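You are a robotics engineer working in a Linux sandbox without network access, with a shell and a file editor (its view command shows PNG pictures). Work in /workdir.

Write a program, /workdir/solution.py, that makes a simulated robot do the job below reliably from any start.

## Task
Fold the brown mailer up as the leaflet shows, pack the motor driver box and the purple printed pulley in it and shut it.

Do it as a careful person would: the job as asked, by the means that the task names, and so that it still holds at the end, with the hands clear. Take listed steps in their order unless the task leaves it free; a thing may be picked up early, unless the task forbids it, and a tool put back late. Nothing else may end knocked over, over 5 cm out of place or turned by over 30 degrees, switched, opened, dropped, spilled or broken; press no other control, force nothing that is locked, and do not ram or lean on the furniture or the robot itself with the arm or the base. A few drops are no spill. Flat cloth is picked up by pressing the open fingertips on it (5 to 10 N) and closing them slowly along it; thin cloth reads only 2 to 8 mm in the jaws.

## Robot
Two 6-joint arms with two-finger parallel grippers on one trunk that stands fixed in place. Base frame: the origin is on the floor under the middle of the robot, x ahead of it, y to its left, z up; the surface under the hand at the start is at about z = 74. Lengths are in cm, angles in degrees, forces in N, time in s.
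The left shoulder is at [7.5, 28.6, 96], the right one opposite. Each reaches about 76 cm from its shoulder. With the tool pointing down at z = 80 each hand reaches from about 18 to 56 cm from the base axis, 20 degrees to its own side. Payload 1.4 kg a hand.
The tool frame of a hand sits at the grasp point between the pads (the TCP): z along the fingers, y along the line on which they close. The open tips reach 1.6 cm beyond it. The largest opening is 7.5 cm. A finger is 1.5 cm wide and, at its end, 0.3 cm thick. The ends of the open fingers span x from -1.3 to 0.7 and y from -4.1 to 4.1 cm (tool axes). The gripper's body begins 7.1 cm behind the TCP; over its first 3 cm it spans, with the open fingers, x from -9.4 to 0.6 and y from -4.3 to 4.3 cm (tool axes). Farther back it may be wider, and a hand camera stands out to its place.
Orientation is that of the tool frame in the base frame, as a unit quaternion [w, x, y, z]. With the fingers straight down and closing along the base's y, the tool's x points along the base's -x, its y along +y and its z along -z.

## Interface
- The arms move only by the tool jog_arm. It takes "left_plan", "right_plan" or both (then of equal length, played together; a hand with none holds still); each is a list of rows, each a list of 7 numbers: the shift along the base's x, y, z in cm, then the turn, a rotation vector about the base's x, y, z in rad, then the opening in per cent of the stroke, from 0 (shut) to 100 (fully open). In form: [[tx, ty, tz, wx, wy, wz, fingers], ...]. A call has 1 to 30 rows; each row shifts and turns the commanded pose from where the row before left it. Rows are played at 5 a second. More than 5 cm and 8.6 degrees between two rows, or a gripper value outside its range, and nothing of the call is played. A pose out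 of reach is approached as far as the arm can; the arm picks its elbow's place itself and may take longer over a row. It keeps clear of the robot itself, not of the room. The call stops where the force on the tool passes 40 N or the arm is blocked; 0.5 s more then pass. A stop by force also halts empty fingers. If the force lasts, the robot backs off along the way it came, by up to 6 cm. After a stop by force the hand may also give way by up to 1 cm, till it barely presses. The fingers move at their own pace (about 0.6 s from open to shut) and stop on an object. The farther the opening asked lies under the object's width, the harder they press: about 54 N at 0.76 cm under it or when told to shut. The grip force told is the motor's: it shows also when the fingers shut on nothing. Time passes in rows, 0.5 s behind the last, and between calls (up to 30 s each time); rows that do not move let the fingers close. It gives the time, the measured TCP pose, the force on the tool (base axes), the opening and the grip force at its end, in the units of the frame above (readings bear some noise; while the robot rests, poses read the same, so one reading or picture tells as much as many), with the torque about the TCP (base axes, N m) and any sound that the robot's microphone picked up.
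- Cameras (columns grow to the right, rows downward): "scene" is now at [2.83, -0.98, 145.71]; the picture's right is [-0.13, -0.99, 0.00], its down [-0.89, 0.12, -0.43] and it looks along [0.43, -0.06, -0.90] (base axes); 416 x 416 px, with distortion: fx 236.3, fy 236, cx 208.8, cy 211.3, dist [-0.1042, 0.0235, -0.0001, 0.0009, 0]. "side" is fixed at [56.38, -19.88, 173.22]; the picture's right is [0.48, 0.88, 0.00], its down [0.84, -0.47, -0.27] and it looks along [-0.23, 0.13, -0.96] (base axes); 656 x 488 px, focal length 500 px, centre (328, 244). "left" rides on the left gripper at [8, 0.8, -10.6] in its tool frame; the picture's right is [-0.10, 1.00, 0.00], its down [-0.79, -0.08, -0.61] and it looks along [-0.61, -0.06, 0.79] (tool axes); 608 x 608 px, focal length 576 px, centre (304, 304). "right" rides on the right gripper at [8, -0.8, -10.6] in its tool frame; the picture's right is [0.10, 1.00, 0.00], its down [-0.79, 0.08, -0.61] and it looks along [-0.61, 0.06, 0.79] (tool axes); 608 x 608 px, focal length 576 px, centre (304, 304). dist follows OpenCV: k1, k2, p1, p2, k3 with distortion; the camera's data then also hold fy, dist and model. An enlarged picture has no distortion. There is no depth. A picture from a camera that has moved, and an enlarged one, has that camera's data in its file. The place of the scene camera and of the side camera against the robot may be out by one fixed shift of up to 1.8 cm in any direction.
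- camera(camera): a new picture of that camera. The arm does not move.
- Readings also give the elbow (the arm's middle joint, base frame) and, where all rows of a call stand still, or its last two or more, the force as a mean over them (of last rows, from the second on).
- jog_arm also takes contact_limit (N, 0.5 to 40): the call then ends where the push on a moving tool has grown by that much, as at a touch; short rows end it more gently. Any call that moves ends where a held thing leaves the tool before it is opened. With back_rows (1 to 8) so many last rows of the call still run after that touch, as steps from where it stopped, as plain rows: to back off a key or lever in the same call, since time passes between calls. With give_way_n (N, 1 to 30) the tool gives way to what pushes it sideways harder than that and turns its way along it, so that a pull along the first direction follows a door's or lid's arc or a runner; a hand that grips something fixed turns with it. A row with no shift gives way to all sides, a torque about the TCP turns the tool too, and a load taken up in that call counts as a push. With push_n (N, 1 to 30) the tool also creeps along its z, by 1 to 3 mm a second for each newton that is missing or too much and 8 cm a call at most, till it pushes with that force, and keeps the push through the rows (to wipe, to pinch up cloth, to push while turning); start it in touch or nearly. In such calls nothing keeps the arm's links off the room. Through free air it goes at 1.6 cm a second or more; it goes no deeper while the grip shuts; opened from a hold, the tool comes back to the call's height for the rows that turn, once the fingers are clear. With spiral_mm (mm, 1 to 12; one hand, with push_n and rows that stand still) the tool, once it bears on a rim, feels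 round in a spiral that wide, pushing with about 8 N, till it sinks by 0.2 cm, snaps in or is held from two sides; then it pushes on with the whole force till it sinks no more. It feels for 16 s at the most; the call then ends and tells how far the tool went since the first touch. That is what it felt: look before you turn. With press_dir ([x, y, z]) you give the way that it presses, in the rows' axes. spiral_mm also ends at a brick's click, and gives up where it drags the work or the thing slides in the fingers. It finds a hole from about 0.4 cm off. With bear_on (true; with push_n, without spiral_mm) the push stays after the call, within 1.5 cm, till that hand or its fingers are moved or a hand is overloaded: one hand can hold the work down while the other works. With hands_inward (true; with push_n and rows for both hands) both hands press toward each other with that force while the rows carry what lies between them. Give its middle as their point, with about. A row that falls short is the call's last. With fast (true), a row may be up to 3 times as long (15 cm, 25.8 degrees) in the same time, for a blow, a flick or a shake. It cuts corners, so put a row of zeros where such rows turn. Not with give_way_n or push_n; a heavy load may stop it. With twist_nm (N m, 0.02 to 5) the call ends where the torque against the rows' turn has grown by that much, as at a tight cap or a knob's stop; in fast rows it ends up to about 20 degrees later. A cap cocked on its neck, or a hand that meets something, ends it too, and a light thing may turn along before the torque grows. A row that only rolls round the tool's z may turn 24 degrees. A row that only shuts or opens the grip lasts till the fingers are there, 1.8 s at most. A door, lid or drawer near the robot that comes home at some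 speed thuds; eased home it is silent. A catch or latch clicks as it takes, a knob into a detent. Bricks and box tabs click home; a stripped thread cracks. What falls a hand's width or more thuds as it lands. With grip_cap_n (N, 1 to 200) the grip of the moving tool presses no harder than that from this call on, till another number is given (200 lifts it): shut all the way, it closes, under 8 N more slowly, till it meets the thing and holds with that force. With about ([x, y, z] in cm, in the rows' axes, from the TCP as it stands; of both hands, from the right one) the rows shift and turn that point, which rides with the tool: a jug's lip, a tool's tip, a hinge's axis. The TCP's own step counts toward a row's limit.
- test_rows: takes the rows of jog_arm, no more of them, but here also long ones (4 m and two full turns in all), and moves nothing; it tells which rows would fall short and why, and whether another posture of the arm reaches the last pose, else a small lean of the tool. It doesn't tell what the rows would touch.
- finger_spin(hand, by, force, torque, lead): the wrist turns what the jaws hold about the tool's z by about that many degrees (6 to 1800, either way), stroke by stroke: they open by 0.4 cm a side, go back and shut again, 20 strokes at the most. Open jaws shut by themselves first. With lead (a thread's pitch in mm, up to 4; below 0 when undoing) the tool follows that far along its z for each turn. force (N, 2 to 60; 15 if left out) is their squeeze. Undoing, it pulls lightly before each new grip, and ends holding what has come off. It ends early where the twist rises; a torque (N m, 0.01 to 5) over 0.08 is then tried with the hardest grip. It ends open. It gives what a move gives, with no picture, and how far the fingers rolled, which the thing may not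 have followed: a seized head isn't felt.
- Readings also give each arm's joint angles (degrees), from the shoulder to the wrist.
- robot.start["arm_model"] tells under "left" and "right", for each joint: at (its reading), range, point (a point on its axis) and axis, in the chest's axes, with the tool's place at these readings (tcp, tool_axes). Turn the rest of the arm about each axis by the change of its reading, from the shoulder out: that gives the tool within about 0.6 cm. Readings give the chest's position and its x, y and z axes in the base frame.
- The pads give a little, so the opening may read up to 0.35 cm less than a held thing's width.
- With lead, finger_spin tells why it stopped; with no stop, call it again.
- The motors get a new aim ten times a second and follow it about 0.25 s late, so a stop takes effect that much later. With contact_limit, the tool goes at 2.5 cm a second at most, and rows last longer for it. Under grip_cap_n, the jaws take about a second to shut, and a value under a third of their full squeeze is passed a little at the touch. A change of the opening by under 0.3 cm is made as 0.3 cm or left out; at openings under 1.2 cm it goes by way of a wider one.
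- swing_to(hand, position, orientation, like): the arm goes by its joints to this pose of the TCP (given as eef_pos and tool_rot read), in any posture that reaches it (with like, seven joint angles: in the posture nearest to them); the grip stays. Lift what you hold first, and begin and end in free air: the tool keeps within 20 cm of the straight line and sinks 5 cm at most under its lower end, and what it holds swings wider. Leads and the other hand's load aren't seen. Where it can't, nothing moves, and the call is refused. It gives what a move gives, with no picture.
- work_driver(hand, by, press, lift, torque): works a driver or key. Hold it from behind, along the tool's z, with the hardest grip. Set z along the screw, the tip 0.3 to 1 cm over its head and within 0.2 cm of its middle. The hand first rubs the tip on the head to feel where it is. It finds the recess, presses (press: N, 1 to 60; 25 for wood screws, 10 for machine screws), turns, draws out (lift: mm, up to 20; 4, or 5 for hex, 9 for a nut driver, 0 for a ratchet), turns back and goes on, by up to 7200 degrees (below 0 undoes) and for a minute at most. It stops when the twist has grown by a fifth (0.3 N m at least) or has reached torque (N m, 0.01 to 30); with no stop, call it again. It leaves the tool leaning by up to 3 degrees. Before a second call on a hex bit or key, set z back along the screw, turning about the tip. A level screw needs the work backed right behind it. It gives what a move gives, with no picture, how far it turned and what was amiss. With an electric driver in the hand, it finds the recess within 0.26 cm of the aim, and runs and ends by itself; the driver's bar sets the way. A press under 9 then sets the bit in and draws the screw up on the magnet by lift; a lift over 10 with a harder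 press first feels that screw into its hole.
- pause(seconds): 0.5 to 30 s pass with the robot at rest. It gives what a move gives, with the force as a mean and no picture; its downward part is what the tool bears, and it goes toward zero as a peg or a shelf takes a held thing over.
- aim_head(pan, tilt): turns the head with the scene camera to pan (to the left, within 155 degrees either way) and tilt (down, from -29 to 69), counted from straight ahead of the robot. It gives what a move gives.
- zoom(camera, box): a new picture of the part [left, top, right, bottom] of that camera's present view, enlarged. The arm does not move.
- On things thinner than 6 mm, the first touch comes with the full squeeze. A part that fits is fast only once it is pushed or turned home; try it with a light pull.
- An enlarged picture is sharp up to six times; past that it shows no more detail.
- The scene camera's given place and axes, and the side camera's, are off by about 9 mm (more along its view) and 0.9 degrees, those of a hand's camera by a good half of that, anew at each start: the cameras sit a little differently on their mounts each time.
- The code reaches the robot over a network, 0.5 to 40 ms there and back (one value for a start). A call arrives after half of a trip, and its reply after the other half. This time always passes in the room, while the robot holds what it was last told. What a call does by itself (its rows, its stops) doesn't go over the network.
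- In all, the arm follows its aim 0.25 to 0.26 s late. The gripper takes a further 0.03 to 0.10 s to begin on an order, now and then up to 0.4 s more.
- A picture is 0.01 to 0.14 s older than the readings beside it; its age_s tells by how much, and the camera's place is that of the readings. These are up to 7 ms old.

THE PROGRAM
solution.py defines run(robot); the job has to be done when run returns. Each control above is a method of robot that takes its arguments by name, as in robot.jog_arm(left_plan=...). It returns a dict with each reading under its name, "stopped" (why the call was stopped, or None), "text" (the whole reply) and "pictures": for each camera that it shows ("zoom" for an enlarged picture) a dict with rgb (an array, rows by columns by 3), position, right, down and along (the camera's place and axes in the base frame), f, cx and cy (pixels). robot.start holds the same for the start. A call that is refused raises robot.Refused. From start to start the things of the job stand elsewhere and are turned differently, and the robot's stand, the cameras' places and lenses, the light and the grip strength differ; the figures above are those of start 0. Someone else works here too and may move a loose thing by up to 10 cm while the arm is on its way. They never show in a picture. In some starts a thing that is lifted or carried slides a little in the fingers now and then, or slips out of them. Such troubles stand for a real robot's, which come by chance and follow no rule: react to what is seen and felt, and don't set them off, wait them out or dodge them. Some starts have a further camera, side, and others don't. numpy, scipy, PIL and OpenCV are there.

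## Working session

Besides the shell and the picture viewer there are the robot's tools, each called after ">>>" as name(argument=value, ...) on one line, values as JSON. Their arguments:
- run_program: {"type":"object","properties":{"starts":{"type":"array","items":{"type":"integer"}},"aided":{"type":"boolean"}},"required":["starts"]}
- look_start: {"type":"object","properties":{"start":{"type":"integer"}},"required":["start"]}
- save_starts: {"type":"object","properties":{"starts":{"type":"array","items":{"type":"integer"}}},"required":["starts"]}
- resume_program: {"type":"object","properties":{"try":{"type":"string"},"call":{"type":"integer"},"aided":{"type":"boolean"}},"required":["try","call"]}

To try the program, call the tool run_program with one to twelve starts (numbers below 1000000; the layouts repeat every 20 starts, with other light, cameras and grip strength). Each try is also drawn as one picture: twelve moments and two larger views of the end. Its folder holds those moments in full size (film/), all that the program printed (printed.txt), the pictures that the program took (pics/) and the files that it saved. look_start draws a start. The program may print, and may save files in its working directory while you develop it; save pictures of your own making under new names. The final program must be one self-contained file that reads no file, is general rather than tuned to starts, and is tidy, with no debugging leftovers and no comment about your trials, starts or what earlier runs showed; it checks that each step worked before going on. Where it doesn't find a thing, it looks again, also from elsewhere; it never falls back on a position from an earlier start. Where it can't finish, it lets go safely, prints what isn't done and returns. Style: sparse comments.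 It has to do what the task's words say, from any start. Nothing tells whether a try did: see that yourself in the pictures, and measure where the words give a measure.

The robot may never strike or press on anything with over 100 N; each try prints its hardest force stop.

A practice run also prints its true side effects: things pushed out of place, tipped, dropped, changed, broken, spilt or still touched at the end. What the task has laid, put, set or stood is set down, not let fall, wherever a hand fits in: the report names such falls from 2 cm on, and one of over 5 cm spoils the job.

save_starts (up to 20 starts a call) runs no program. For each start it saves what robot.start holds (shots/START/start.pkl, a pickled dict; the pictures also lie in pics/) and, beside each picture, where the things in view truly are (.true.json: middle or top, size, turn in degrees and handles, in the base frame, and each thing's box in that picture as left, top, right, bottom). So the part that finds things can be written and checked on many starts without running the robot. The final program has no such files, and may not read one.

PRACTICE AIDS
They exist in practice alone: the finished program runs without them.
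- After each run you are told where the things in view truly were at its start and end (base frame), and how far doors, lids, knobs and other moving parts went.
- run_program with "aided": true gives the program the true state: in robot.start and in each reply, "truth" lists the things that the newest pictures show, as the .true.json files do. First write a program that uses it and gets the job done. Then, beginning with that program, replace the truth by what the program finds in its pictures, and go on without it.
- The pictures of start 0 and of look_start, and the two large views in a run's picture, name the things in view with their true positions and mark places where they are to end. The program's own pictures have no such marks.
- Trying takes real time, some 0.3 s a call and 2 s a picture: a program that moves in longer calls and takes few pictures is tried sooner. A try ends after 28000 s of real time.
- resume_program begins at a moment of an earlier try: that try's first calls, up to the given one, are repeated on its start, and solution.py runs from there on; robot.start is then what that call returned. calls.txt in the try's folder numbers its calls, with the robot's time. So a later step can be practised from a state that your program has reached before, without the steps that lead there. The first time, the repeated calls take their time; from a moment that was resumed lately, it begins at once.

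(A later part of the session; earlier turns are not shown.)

View /workdir/v/a.png

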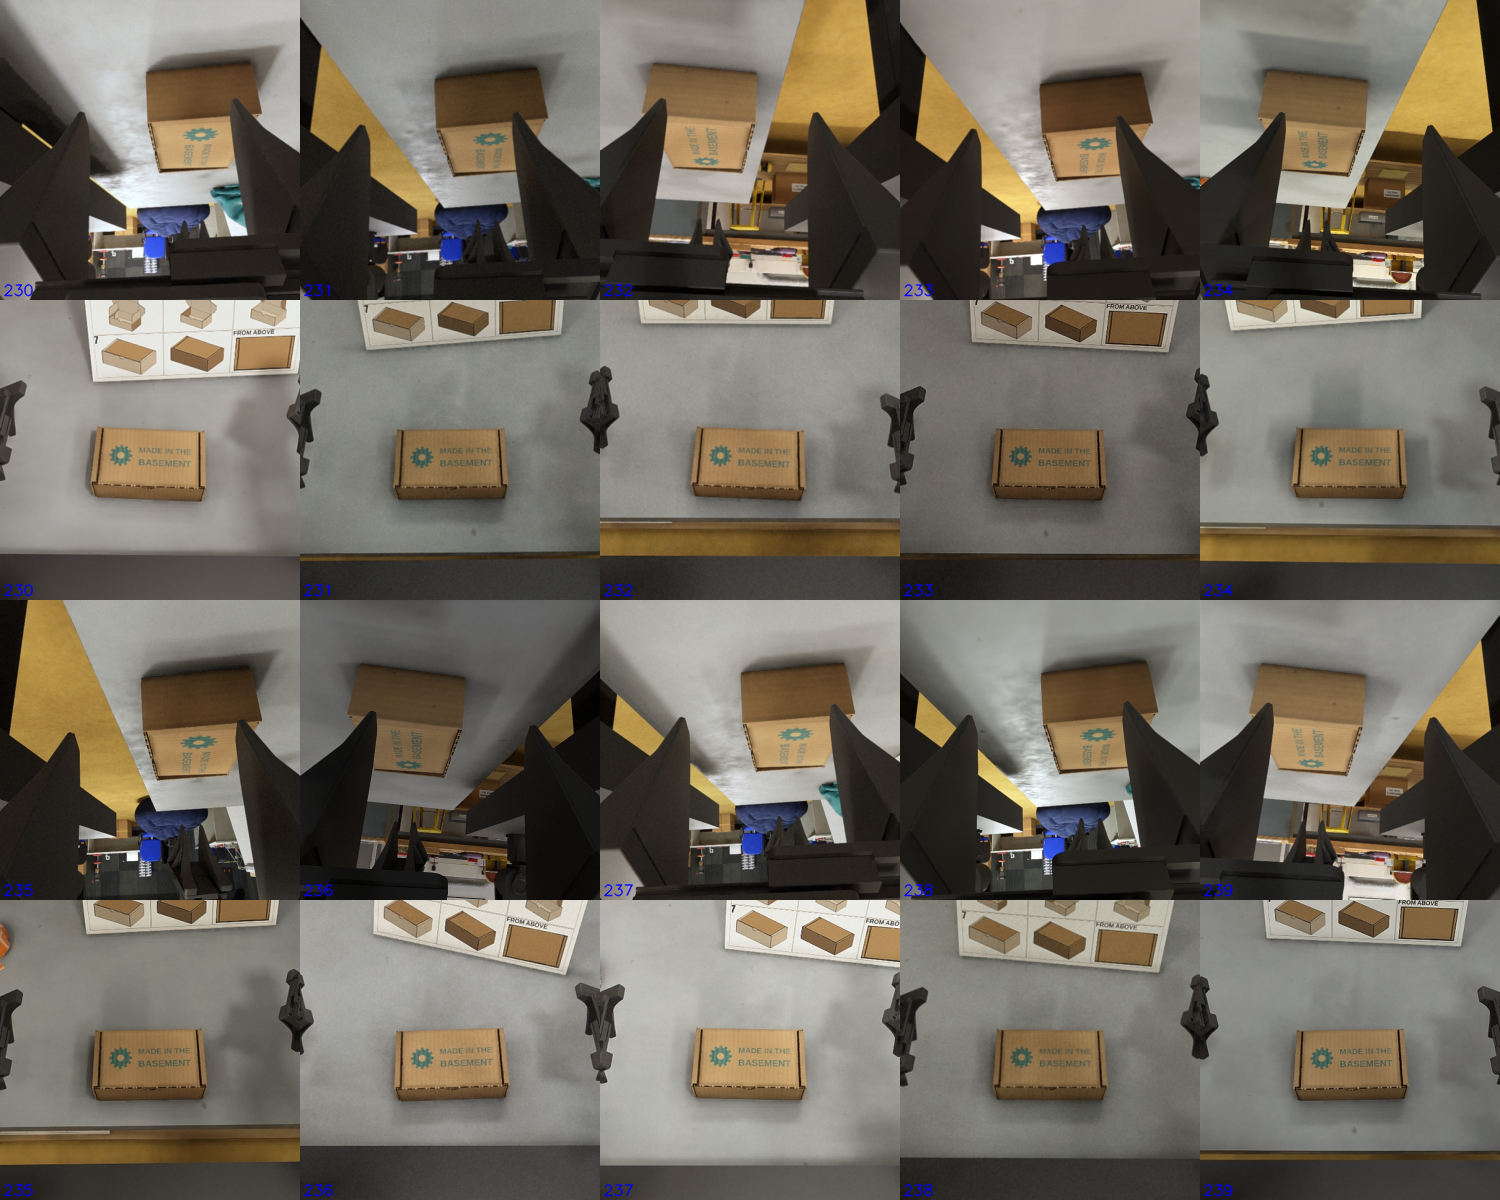

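```bash
cd /workdir; sed -n 560,1080p solution.py
```

```text
        d = view.project(card.points(self.panel, self.local)) - self.found
        return self.weight * np.einsum("ni,ni->n", d, self.way) / self.scale


def fit(model, start, spread, reaches, guess=None, trust=0.0):
    """Fits the numbers that `model` turns into (view, card) pairs; `spread` tells how far each may be off `start`."""
    spread = vec(*spread)
    x, unit = np.zeros(len(start)) if guess is None else (guess - start) / spread, np.eye(len(start))
    for reach in reaches:
        edges = [Edges(view, card) for view, card in model(start + x * spread)]
        for e in edges:
            e.find(reach)

        def misfit(x):
            return np.concatenate([e.misfit(*pair) for e, pair in zip(edges, model(start + x * spread))])

        off, step, prior = misfit(x), np.zeros(len(x)), (0.12 * reach) ** 2 + trust
        slope = np.array([(misfit(x + 0.01 * d) - off) / 0.01 for d in unit])
        for _ in range(5):
            weighted = slope / (1 + ((off + step @ slope) / (0.25 * reach)) ** 2)
            step = -np.linalg.solve(weighted @ slope.T + prior * unit, weighted @ off + prior * x)
        x = x + step
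    shown = np.concatenate([Edges(view, card).find(0.15) for view, card in model(start + x * spread)] + [[0]])
    return start + x * spread, shown.mean()


def cover(view, card):
    """Square centimetres within the card's outline that look like it, less those that don't."""
    return (2 * view.likely[view.outline(card)] - 1).sum() / view.scale(card.place.origin)[0] ** 2


def follow(view, card, spreads, slide=1.0):
    """Fits the card's place, and the creases in `spreads`, to a view; also gives how clearly its edges show there."""
    spread = vec(slide, slide, 3 * slide, *spreads.values())

    def model(x):
        return card.changed(x[:3], {name: card.angles[name] + by for name, by in zip(spreads, x[3:])})

    x = np.zeros(len(spread))
    for size in (0.7, 0.7, 0.35):
        for way in np.diag(spread):
            tries = x + np.outer(vec(0, -1, 1, -2, 2) * size, way)
            x = max(tries, key=lambda t: cover(view, model(t)) - 2 * np.sum((t / spread) ** 2))
    x, quality = fit(lambda x: [(view, model(x))], np.zeros(len(x)), spread, (1.0, 0.7, 0.5, 0.35, 0.25), x, 0.1)
    return model(x), quality


def gauge(view, card, crease):
    """The angle at which a crease best explains the view; where little shows, the one it has."""
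    def rating(by):
        bent = card.changed(angles={crease: card.angles[crease] + by})
        return cover(view, bent) + 1.5 * (Edges(view, bent).find(0.2) - 0.6).sum() - 2 * min((by / 8) ** 2, 2)

    lowest = -36 if "ear" in crease[0] else -4
    return card.angles[crease] + max((by for by in range(-132, 100, 4) if lowest <= card.angles[crease] + by < 110), key=rating)


def fingertips(light):
    """Where the two open fingertips lie in a hand camera's picture."""
    window = cv2.normalize(light[120:450], None, 0, 255, cv2.NORM_MINMAX).astype(np.uint8)
    dark = cv2.threshold(window, 0, 1, cv2.THRESH_BINARY_INV + cv2.THRESH_OTSU)[1]
    parts = cv2.connectedComponents(cv2.morphologyEx(dark, cv2.MORPH_OPEN, np.ones((3, 3), np.uint8)))[1]
    tips = []
    for half in np.array_split(parts[-40:], 2, axis=1):
        rows, columns = np.nonzero(parts == np.bincount(half.ravel(), half.ravel() > 0).argmax())
        top = rows < rows.min() + 10
        tips.append((columns[top].mean(), rows[top].mean() + 120))
    return np.array(tips)


def camera_mount(view, reading, light):
    """The hand camera's place and axes in the tool frame, the place corrected by where it sees the fingertips."""
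    eye, axes = reading.R.T @ (view.eye - reading.p), view.axes @ reading.R
    rays = np.c_[(fingertips(light) - view.centre) / view.f, [1, 1]] @ axes
    apart = vec(0, OPEN + 0.38, 0)
    depths = np.linalg.lstsq(np.c_[-rays[0], rays[1]], apart, rcond=None)[0]
    seen = vec(0.53, 0, 1.5) - depths @ rays / 2
    sound = np.linalg.norm(seen - eye) < 2.0 and np.linalg.norm(np.c_[-rays[0], rays[1]] @ depths - apart) < 0.4
    return (seen if sound else eye), axes


def aligned(view, card):
    """A hand camera's view, moved so that it agrees with the flat blank; and how well it does."""
    cell = 8
    n, margin = view.rgb.shape[0] // cell, int(view.f * np.radians(9) / cell)
    grid = (np.mgrid[-margin:n + margin, -margin:n + margin][::-1].reshape(2, -1).T + 0.5) * cell - 0.5
    shape = np.isfinite(card.hits(view.eye, view.on_plane(grid, TABLE + THICK)).min(1)).reshape(n + 2 * margin, -1)
    brown, light = (cv2.resize(image, (n, n), interpolation=cv2.INTER_AREA) for image in (view.brown, view.light))
    evidence = (brown - 0.5) * (light > np.percentile(light, 80) - 0.6)
    score = cv2.matchTemplate(shape.astype(np.float32), evidence.astype(np.float32), cv2.TM_CCORR)
    down, right = (np.array(np.unravel_index(score.argmax(), score.shape)) - margin) * cell / view.f
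    start = np.r_[0, 0, 0, view.axes[1] * right - view.axes[0] * down]
    x, quality = fit(lambda x: [(view.moved(x[:3], x[3:]), card)], start, [1] * 3 + [0.06] * 3, (1.5, 1.2, 0.8, 0.5, 0.3, 0.2))
    return view.moved(x[:3], x[3:]), quality


class Sighting:
    """A hand's true pose as its camera tells it, with a weight for each direction."""

    def __init__(self, side, reading, view, card, mount):
        self.side, self.reading = side, reading
        self.q = joints(side, reading)[0]
        self.torques = weight_torques(self.q)
        self.R = view.axes.T @ mount[1]
        self.p = view.eye - self.R @ mount[0]
        edges = Edges(view, card)
        edges.find(0.2)

        def misfit(x):
            return edges.misfit(view.moved(x[:3] + np.cross(x[3:], view.eye - self.p), x[3:]), card)

        J = np.array([(misfit(1e-3 * d) - misfit(np.zeros(6))) / 1e-3 for d in np.eye(6)]).T / 0.25
        spread = np.linalg.inv(J.T @ J + 1e-3 * np.eye(6)) + np.diag([0.1] * 3 + [0.004] * 3) ** 2
        self.weight = np.linalg.cholesky(np.linalg.inv(spread)).T

    def misfit(self, error, mount_turn):
        pose = error.true(self.reading, self.q, self.torques)
        return np.r_[self.p - pose.p, turn_between(pose.R @ cv2.Rodrigues(mount_turn)[0], self.R)]


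def fit_arms(sightings):
    """Each arm's error and its camera's turn on the mount, and how far each sighting stays off them."""
    sag = vec(0.1, 0.1, 0.1, 0.65, 0.65, 0.65)
    spread = np.r_[[3] * 6, 0.5 * sag, [0.01] * 3]

    def model(x):
        parts = dict(zip(NAME, x[4:].reshape(2, -1) * spread))
        return {side: (ArmError(side, c[:6], sag + c[6:12], x[:4] * vec(2, 2, 0.5, 1.5)), c[12:]) for side, c in parts.items()}

    def residuals(x):
        arms = model(x)
        return np.concatenate([s.weight @ s.misfit(*arms[s.side]) for s in sightings] + [x])

    arms = model(least_squares(residuals, np.zeros(4 + 2 * len(spread)), loss="soft_l1", f_scale=2.0, max_nfev=12).x)
    return arms, vec(*(np.linalg.norm(s.misfit(*arms[s.side])[:3]) for s in sightings))


class Eyes:
    def __init__(self, robot, arms):
        self.robot, self.arms = robot, arms
        self.head, self.head_error, self.mounts = None, np.zeros(6), {}
        self.gains = dict.fromkeys(("scene", *NAME), 1.0)

    def balance(self, camera, views):
        """Takes a camera's colour cast out of these views and later ones: the table is grey, and the card redder."""
        colours = np.concatenate([view.table_colours() for view in views])
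        colours = colours[colours.sum(1) > 0.6 * np.percentile(colours.sum(1), 80)] + 1
        redness = colours[:, 0] / colours[:, 2]
        grey = np.median(colours[redness < 1.2 * np.percentile(redness, 5)], 0)
        self.gains[camera] = self.gains[camera] * grey.mean() / grey
        for view in views:
            view.tint(grey.mean() / grey)

    def turn_head(self, pan, tilt):
        self.arms.now = self.robot.aim_head(pan=pan, tilt=tilt)
        self.head, self.head_error = self.robot.camera(camera="scene")["pictures"]["scene"], np.zeros(6)

    def scene(self, point, half):
        """An enlarged picture from the head that reaches `half` centimetres round the point."""
        head = self.head
        shift, turn = self.head_error[:3], cv2.Rodrigues(self.head_error[3:])[0]
        d = np.array([head["right"], head["down"], head["along"]]) @ turn.T @ (point - head["position"] - shift)
        lens = np.array([[head["f"], 0, head["cx"]], [0, head.get("fy", head["f"]), head["cy"]], [0, 0, 1]], float)
        pixel = cv2.projectPoints(d[None], np.zeros(3), np.zeros(3), lens, vec(*head.get("dist", [0] * 5)))[0].ravel()
        size = min(head["rgb"].shape[:2])
        radius = min(half * head["f"] / d[2], size / 2 - 1)
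        x, y = np.clip(pixel, radius, size - radius)
        box = [int(round(b)) for b in (x - radius, y - radius, x + radius, y + radius)]
        return View(self.robot.zoom(camera="scene", box=box)["pictures"]["zoom"], self.gains["scene"]).moved(shift, self.head_error[3:])

    def hand(self, side):
        view = View(self.robot.camera(camera=NAME[side])["pictures"][NAME[side]], self.gains[side])
        if side in self.mounts:
            pose, (eye, axes) = self.arms.read(side), self.mounts[side]
            view.eye, view.axes = pose.p + pose.R @ eye, axes @ pose.R.T
        return view


def locate(view, card, reach, yaws):
    """Shifts and turns the card to where its outline holds the brown best; also gives how well (up to 1)."""
    cell, half = 0.6, 62
    n = half + int(reach / cell)
    brown = view.overhead(view.likely, card.place.origin, n, cell)
    best = (-np.inf,)
    for yaw in yaws:
        shape = np.zeros((2 * half + 1,) * 2, np.uint8)
        for outline in card.changed((0, 0, yaw)).outlines():
            cells = (view.on_plane(view.project(outline), TABLE) - card.place.origin)[:, 1::-1] / cell + half
            cv2.fillPoly(shape, [np.round(cells * 16).astype(np.int32)], 1, shift=4)
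        border = cv2.dilate(shape, np.ones((7, 7))) - shape
        score = cv2.matchTemplate(brown, (shape / shape.sum() - 0.5 * border / border.sum()).astype(np.float32), cv2.TM_CCORR)
        i, j = np.unravel_index(score.argmax(), score.shape)
        best = max(best, (score[i, j], (i + half - n) * cell, (j + half - n) * cell, yaw))
    return card.changed(best[1:]), best[0]


Kind = namedtuple("Kind", "name side length width height ahead play")
DRIVER = Kind("motor driver box", LEFT, 8.0, 4.8, 1.8, 0.9, 18)
PULLEY = Kind("purple printed pulley", RIGHT, 4.9, 4.9, 1.7, 0.0, 40)
STRIPE = 1.45


def spot_pulley(view, near, reach):
    r, g, b = np.moveaxis(view.rgb, -1, 0)
    cell, n = 0.2, int((reach + 4) / 0.2)
    purple = view.overhead(np.clip(((np.minimum(r, b) - g) / (b + 20) - 0.08) / 0.08, 0, 1), near + PULLEY.height / 2 * Z, n, cell)
    grid = np.moveaxis(np.mgrid[-n:n + 1, -n:n + 1], 0, -1) * cell
    peak = grid.reshape(-1, 2)[cv2.GaussianBlur(purple, (0, 0), 1.5 / cell).argmax()]
    purple = purple * (np.linalg.norm(grid - peak, axis=-1) < 5)
    area = purple.sum() * cell ** 2
    middle = near[:2] + np.tensordot(purple, grid, 2) / (purple.sum() + 1e-9)
    return Place(*middle, 0), min(area / 20, 1)


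def spot_driver(view, near, reach):
    """Finds the label by its blue stripe and its white field."""
    r, g, b = np.moveaxis(view.rgb, -1, 0)
    blue = np.clip(((b - np.maximum(r, g)) / (b + 20) - 0.06) / 0.14, 0, 1) * (g > r - 0.08 * b)
    length, width, place = DRIVER.length / 2, DRIVER.width / 2, Place(*near[:2], 0)
    for cell, reach, yaws in ((0.3, reach, range(0, 360, 5)), (0.1, 0.8, range(-5, 6))):
        half, best = int(5.6 / cell), (-np.inf,)
        n, middle = half + int(reach / cell), vec(*place.origin[:2], near[2] + DRIVER.height)
        blues, lights = (view.overhead(image, middle, n, cell) for image in (blue, np.log(b + 15)))
        lights = np.maximum(lights, np.median(lights) - 0.15)
        for yaw in yaws:
            u, v = np.tensordot(rot(Z, place.yaw + yaw)[:2, :2].T, np.mgrid[-half:half + 1, -half:half + 1] * cell, 1)
            label, around = (np.clip((np.minimum(length - abs(u), width - abs(v)) + by) / cell + 0.5, 0, 1) for by in (0, 0.8))
            stripe = label * np.clip((v - width + STRIPE) / cell + 0.5, 0, 1)
            stripe, field, ring = ((a / a.sum()).astype(np.float32) for a in (stripe, label - stripe, around - label))
            bluer = cv2.matchTemplate(blues, stripe - field - ring, cv2.TM_CCORR)
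            score = bluer + np.clip(cv2.matchTemplate(lights, field - ring, cv2.TM_CCORR), -0.3, 0.3) * np.clip(8 * bluer, 0, 2)
            i, j = np.unravel_index(score.argmax(), score.shape)
            best = max(best, (score[i, j], bluer[i, j], (i + half - n) * cell, (j + half - n) * cell, yaw))
        place = Place(*(place.origin[:2] + best[2:4]), place.yaw + best[4])
    return place, min(best[1] / 0.5, 1)


def spot(view, kind, near, reach):
    """Where the thing lies within reach of a point at the height of its foot, or None."""
    place, clarity = (spot_driver if kind is DRIVER else spot_pulley)(view, near, reach)
    return place if clarity > 0.4 else None


FLOOR = Place(0, 0, 0)
TIP = (0, 0, 1.6)
SURVEY = [((-2, 14, 16), (0, 0, -15)), ((-2, 14, 8), (0, 15, -10)), ((-2, 16, 5), (0, 45, 0)), ((0, 12, 12), (-45, 0, 0)),
          ((0, 8, 10), (-90, 0, 10)), ((0, 8, 6), (-90, 0, 30)), ((-5, 4, 8), (-90, -20, 0)), ((0, 0, 14), (-120, 0, -10)),
          ((0, -4, 12), (-90, 0, 10)), ((6, 10, 12), (-30, 20, 10)), ((10, 10, 6), (0, 20, 20)), ((3, 16, 11), (-50, 30, -5))]


class Job:
    loose = "back", "lid"

    def __init__(self, robot):
        self.robot = robot
        self.arms = Arms(robot)
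        self.eyes = Eyes(robot, self.arms)
        self.card = self.backdrop = self.lane = self.lead = self.holder = self.load = None

    def at(self, side, at, angles, gap=0.0, ref=TIP, force=None):
        return self.card.place.pose(side, at, tool(*angles), gap, ref, force)

    def tip(self, side, ref=TIP):
        """Where a point of the hand is, in the mailer's frame and as for the left hand."""
        pose, mirror = self.arms.read(side), vec(1, side, 1)
        return self.card.place.local(pose.p + pose.R @ (vec(*ref) * mirror)) * mirror

    def both(self, goals, step=1.5, turn=6.0, **options):
        if not self.arms.move(goals, step, turn, **options):
            raise Failed("an arm was stopped: " + (self.arms.now["stopped"] or "out of reach"))

    def go(self, side, *poses, **options):
        self.both({side: poses}, **options)

    def travel(self, side, pose, height=12.0):
        if not self.arms.travel({side: pose}, height):
            raise Failed("an arm was stopped on its way")

    def park(self, *sides):
        goals = {side: FLOOR.pose(side, (27, 40, 18), tool(), OPEN) for side in sides or NAME}
        if not self.arms.travel(goals, 14):
            for side, goal in goals.items():
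                if not self.arms.move({side: goal}):
                    self.arms.swing(side, goal)

    def pinches_card(self, side):
        return 0.1 < self.arms.read(side).gap < 1

    def picture(self, point, half):
        view = self.eyes.scene(point, half)
        view.discount({side: self.arms.read(side) for side in NAME}, self.backdrop)
        return view

    def look(self, *worked):
        """Finds the mailer anew and measures the `worked` creases, each given with the angle expected; gives these angles."""
        expected = self.card.bent(*worked)
        loose = dict.fromkeys(self.loose if expected.angles["back"] else (), 3)
        spreads = {**loose, **{crease: 5 for crease, _ in worked}}
        for half in (26, 38, 48):
            view = self.picture(expected.place.point(3, 0, 3), half)
            card = expected if half == 26 else locate(view, expected, half - 24, range(-45, 46, 3))[0]
            card = follow(view, card, loose)[0]
            for crease, angle in worked:
                card = card.bent((crease, gauge(view, card.bent((crease, angle)), crease)))
            card, quality = follow(view, card, spreads)
            if quality > 0.62:
                self.card = card
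                return [card.angles[crease] for crease, _ in worked]
        raise Failed("the mailer is not to be seen as it should stand")

    def stayed(self):
        """Looks whether the mailer still is where it was last seen."""
        before = self.card.place
        self.look()
        return np.linalg.norm(self.card.place.origin - before.origin) < 2.5 and abs(self.card.place.yaw - before.yaw) < 8

    def approach(self, side, pose, height=12.0):
        """Travels to the pose on the mailer that `pose` gives, and again if the mailer has moved meanwhile."""
        for _ in range(3):
            self.travel(side, pose(), height)
            if self.stayed():
                return
        raise Failed("the mailer keeps moving")

    def find(self, kind):
        near = vec(42, 14 * kind.side, TABLE)
        for side in (None, *NAME):
            place = spot(self.picture(near, 48), kind, near, 45)
            if place:
                return spot(self.picture(place.origin, 11), kind, place.origin, 4) or place
            if side:
                self.travel(side, FLOOR.pose(side, (32, 28, 21), tool(), OPEN), 18)
                place = spot(self.eyes.hand(side), kind, near, 45)
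                self.park(side)
                if place:
                    return place
        raise Failed(f"the {kind.name} was not found")

    def choose_lane(self):
        """The mailer is folded midway between the two things; the hand on that side leads."""
        self.look()
        self.backdrop = self.picture(vec(46, 0, TABLE), 45).without(self.card)
        self.lane = np.clip(np.mean([self.find(kind).origin[1] for kind in (DRIVER, PULLEY)]), -8, 8)
        self.lead = LEFT if self.lane > 0 else RIGHT

    def find_blank(self):
        for pan, tilt in ((0, 62), (20, 55), (-20, 55)):
            self.eyes.turn_head(pan, tilt)
            view = self.eyes.scene(vec(42, pan / 2, TABLE), 48)
            self.eyes.balance("scene", [view])
            card, match = locate(view, Card(38, 0, 0), 35, range(-180, 180, 3))
            view = self.eyes.scene(card.place.point(7, 0), 27)
            x, _ = fit(lambda x: [(view, card.changed(x))], np.zeros(3), (1, 1, 3), (2.0, 1.2, 0.8))
            card = card.changed(x)
            views = [self.eyes.scene(card.place.point(*uv), 15) for uv in ((0, 11), (0, -11), (16, 0))]
            error, quality = fit(lambda x: [(v.moved(x[:3], x[3:]), card) for v in views], np.zeros(6),
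                                 [1.5] * 3 + [0.02] * 3, (1.0, 0.6, 0.4, 0.25, 0.2))
            if match > 0.5 and quality > 0.6:
                self.eyes.head_error, self.card = error, card
                return
        raise Failed("the flat mailer was not found")

    def sight_hand(self, side):
        """Looks at the blank with one hand's camera from many postures."""
        shots, (x, y, _) = [], self.card.place.origin
        place = Place(np.clip(x, 27, 34), y, np.clip(self.card.place.yaw, -15, 15))
        self.eyes.mounts.pop(side, None)
        for at, angles in SURVEY:
            pose = place.pose(side, at, tool(*angles), OPEN)
            if joint_room(side, pose) > 5 and stand_room(side, pose) > 1:
                (self.arms.move if shots else self.arms.travel)({side: pose})
                shots.append((self.arms.reading(side), self.eyes.hand(side)))
        self.park(side)
        self.eyes.balance(side, [view for _, view in shots])
        reading, view = shots[0]
        mount = self.eyes.mounts[side] = camera_mount(view, reading, np.max([v.light for _, v in shots], 0))
        fitted = [(reading, *aligned(view, self.card)) for reading, view in shots]
        return [Sighting(side, reading, view, self.card, mount) for reading, view, quality in fitted if quality > 0.5]

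    def calibrate(self):
        self.park()
        for _ in range(3):
            self.find_blank()
            sightings = self.sight_hand(LEFT) + self.sight_hand(RIGHT)
            arms, misses = fit_arms(sightings)
            if all(sum(s.side == side and miss < 0.5 for s, miss in zip(sightings, misses)) >= 5 for side in NAME):
                return self.adopt(arms)
        raise Failed("the hands' cameras don't agree with the arms")

    def adopt(self, arms):
        """Takes over the arms' errors, and moves the head's picture of the world onto the arms' frame."""
        frame, eyes = arms[LEFT][0].frame, self.eyes
        back, head = rot(Z, -frame[3]), vec(*eyes.head["position"])

        def moved(p):
            return back @ (p - 35 * X - vec(*frame[:2], 0)) + 35 * X

        self.card = Card(*moved(self.card.place.origin)[:2], self.card.place.yaw - frame[3])
        eyes.head_error = np.r_[moved(head + eyes.head_error[:3]) - head,
                                turn_between(np.eye(3), back @ cv2.Rodrigues(eyes.head_error[3:])[0])]
        self.arms.set_errors({side: ArmError(side, e.offsets, e.sag, frame * vec(0, 0, 1, 0)) for side, (e, _) in arms.items()})
        for side, (_, turn) in arms.items():
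            eyes.mounts[side] = (eyes.mounts[side][0], eyes.mounts[side][1] @ cv2.Rodrigues(turn)[0].T)


WORK_X, STEEP_WING = 33.5, 38
FRONT_GRIP = rot(Y, -90) @ tool(-90, 0, 35)


class Folding(Job):
    def pressing(self, side, u, v, z=0.0, force=(0, 0, 0), gap=OPEN, place=None):
        return (place or self.card.place).pose(side, (u, v, THICK + z), tool(-90, 0, 35), gap, (0.6, 0, 1.6), force)

    def hold(self, side, u, v, force=16, gap=OPEN):
        """Presses the blank on the table with the open fingertips."""
        self.approach(side, lambda: self.pressing(side, u, v, 2, gap=gap), 8)
        self.go(side, self.pressing(side, u, v, gap=gap), self.pressing(side, u, v, 0, (0, 0, -force), gap), step=1.0)
        self.look()

    def release(self, *sides):
        here = {side: self.arms.read(side)._replace(gap=self.arms.aim[side].gap) for side in sides}
        self.both({side: [pose, shifted(pose, 4 * Z)] for side, pose in here.items()})

    def lies_square(self):
        place = self.card.place
        return 23.4 < place.origin[0] < 31.3 and abs(place.origin[1] - self.lane) < 4 and abs(place.yaw) < 7

    def square_up(self):
        """Drags the blank under both hands till it lies straight and within reach."""
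        for _ in range(5):
            if self.lies_square():
                return
            for side in NAME:
                self.hold(side, 6, 11, 10, 3.5)
            place = self.card.place
            goal = Place(np.clip(place.origin[0], 26, 28.8), self.lane, 0)
            way = goal.origin - place.origin
            paths = {side: [] for side in NAME}
            for side in NAME:
                pull = goal.point(6, 11 * side) - place.point(6, 11 * side)
                pull = 4 * pull / max(np.linalg.norm(pull), 2) * vec(1, side, 1)
                for k in (0.33, 0.67, 1):
                    on_way = Place(*(place.origin + k * way)[:2], (1 - k) * place.yaw)
                    paths[side].append(self.pressing(side, 6, 11, 0, pull - 10 * Z, 3.5, on_way))
            self.both(paths, step=1.2, turn=3)
            self.card = self.card.changed((*way[:2], -place.yaw))
            self.release(*NAME)
            self.park()
            self.look()
        raise Failed("the blank could not be laid straight")

    def pry_wing(self, held):
        """Lifts the wing's edge off the table by the friction of one fingertip; False if that slipped."""
        side, ref = self.lead, (0, 2.25, 1.6)

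        def poses(out, z, push=0.0, down=0):
            against = self.card.place.R @ vec(0, 0.45 * push * side, -24)
            return {side: self.at(side, (17.7, 13.1 + out, z), (0, 15, 0), 4.5, ref, (0, -push, -down)), -side: pushing(-side, held, against)}

        def slipped():
            return self.tip(side, ref)[1] < 8.8

        self.travel(side, poses(1.5, 2)[side], 6)
        self.both(poses(1.3, 0, 0, 4), step=0.6)
        self.both(poses(0, 0, 4, 6), step=0.6)
        self.both(poses(0, 0, 19, 3), step=0.6)
        start, z, height = self.tip(side, ref)[2], 1.0, 0.0
        for _ in range(7):
            if height > 2.6 or slipped():
                break
            self.both(poses(0, z, np.interp(height, (1.3, 2.3), (19, 12))), step=0.4)
            height = self.tip(side, ref)[2] - start
            z += np.clip(0.6 * (2.8 - height), 0.3, 0.6)
        lifted = height > 4 or not slipped()
        self.both(poses(1.3, max(height, 2)), step=1.2)
        return lifted

    def on_wing(self, back, lid, wing, gap=0.0, steep=0.0, out=0.0, card=None):
        """The leading hand's grip on its wing when the creases stand at these angles."""
        card = (card or self.card).bent(("back", back), ("lid", lid), (("wing", self.lead), wing))
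        return card.pose(("wing", self.lead), self.lead, (17.8, 10.8, 0), tool(0, 90, -steep), gap, (0, 0, out))

    def pinch_wing(self):
        side, wing = self.lead, self.card.angles["wing", self.lead]

        def pose(v, z, gap, force=None):
            return self.at(side, (17.8, v, z), (0, 42, 0), gap, (0, gap / 2 + 0.3, 1.6), force)

        if wing > STEEP_WING:
            self.travel(side, self.on_wing(0, 0, wing, 3.5, out=5), 8)
            self.go(side, self.on_wing(0, 0, wing, 3.5, out=1), self.on_wing(0, 0, wing, 1.5))
        else:
            self.travel(side, pose(14.7, 2, 5), 4)
            self.go(side, pose(14.4, 0.1, 5, (0, 0, -2)), pose(11.5, 0.1, 5, (0, -1, -1)), pose(9.6, 0.3, 4), step=0.8)
            self.go(side, pose(9.4, 0.5, 2), pose(9.2, 0.6, 1), step=1.0, rest=2)
        self.go(side, self.on_wing(0, 0, 48), rest=4)

    def leave_wing(self):
        self.go(self.lead, self.at(self.lead, (17.8, 19, 6), (0, 30, 0), 4), step=2.5)
        self.look((("wing", self.lead), 15))

    def take_wing(self):
        side = self.lead
        for _ in range(6):
            self.square_up()
            if self.card.angles["wing", side] <= STEEP_WING:
                self.hold(-side, 16.5, 5, 24)
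                if not self.lies_square():
                    self.release(-side)
                    continue
                held = self.pressing(-side, 16.5, 5)
                if not self.pry_wing(held):
                    self.pry_wing(held)
                self.release(-side)
                self.leave_wing()
            self.hold(-side, 2.8, 2, gap=2.5)
            self.pinch_wing()
            if self.pinches_card(side):
                return
            self.arms.grip(side, 4)
            self.release(-side)
```

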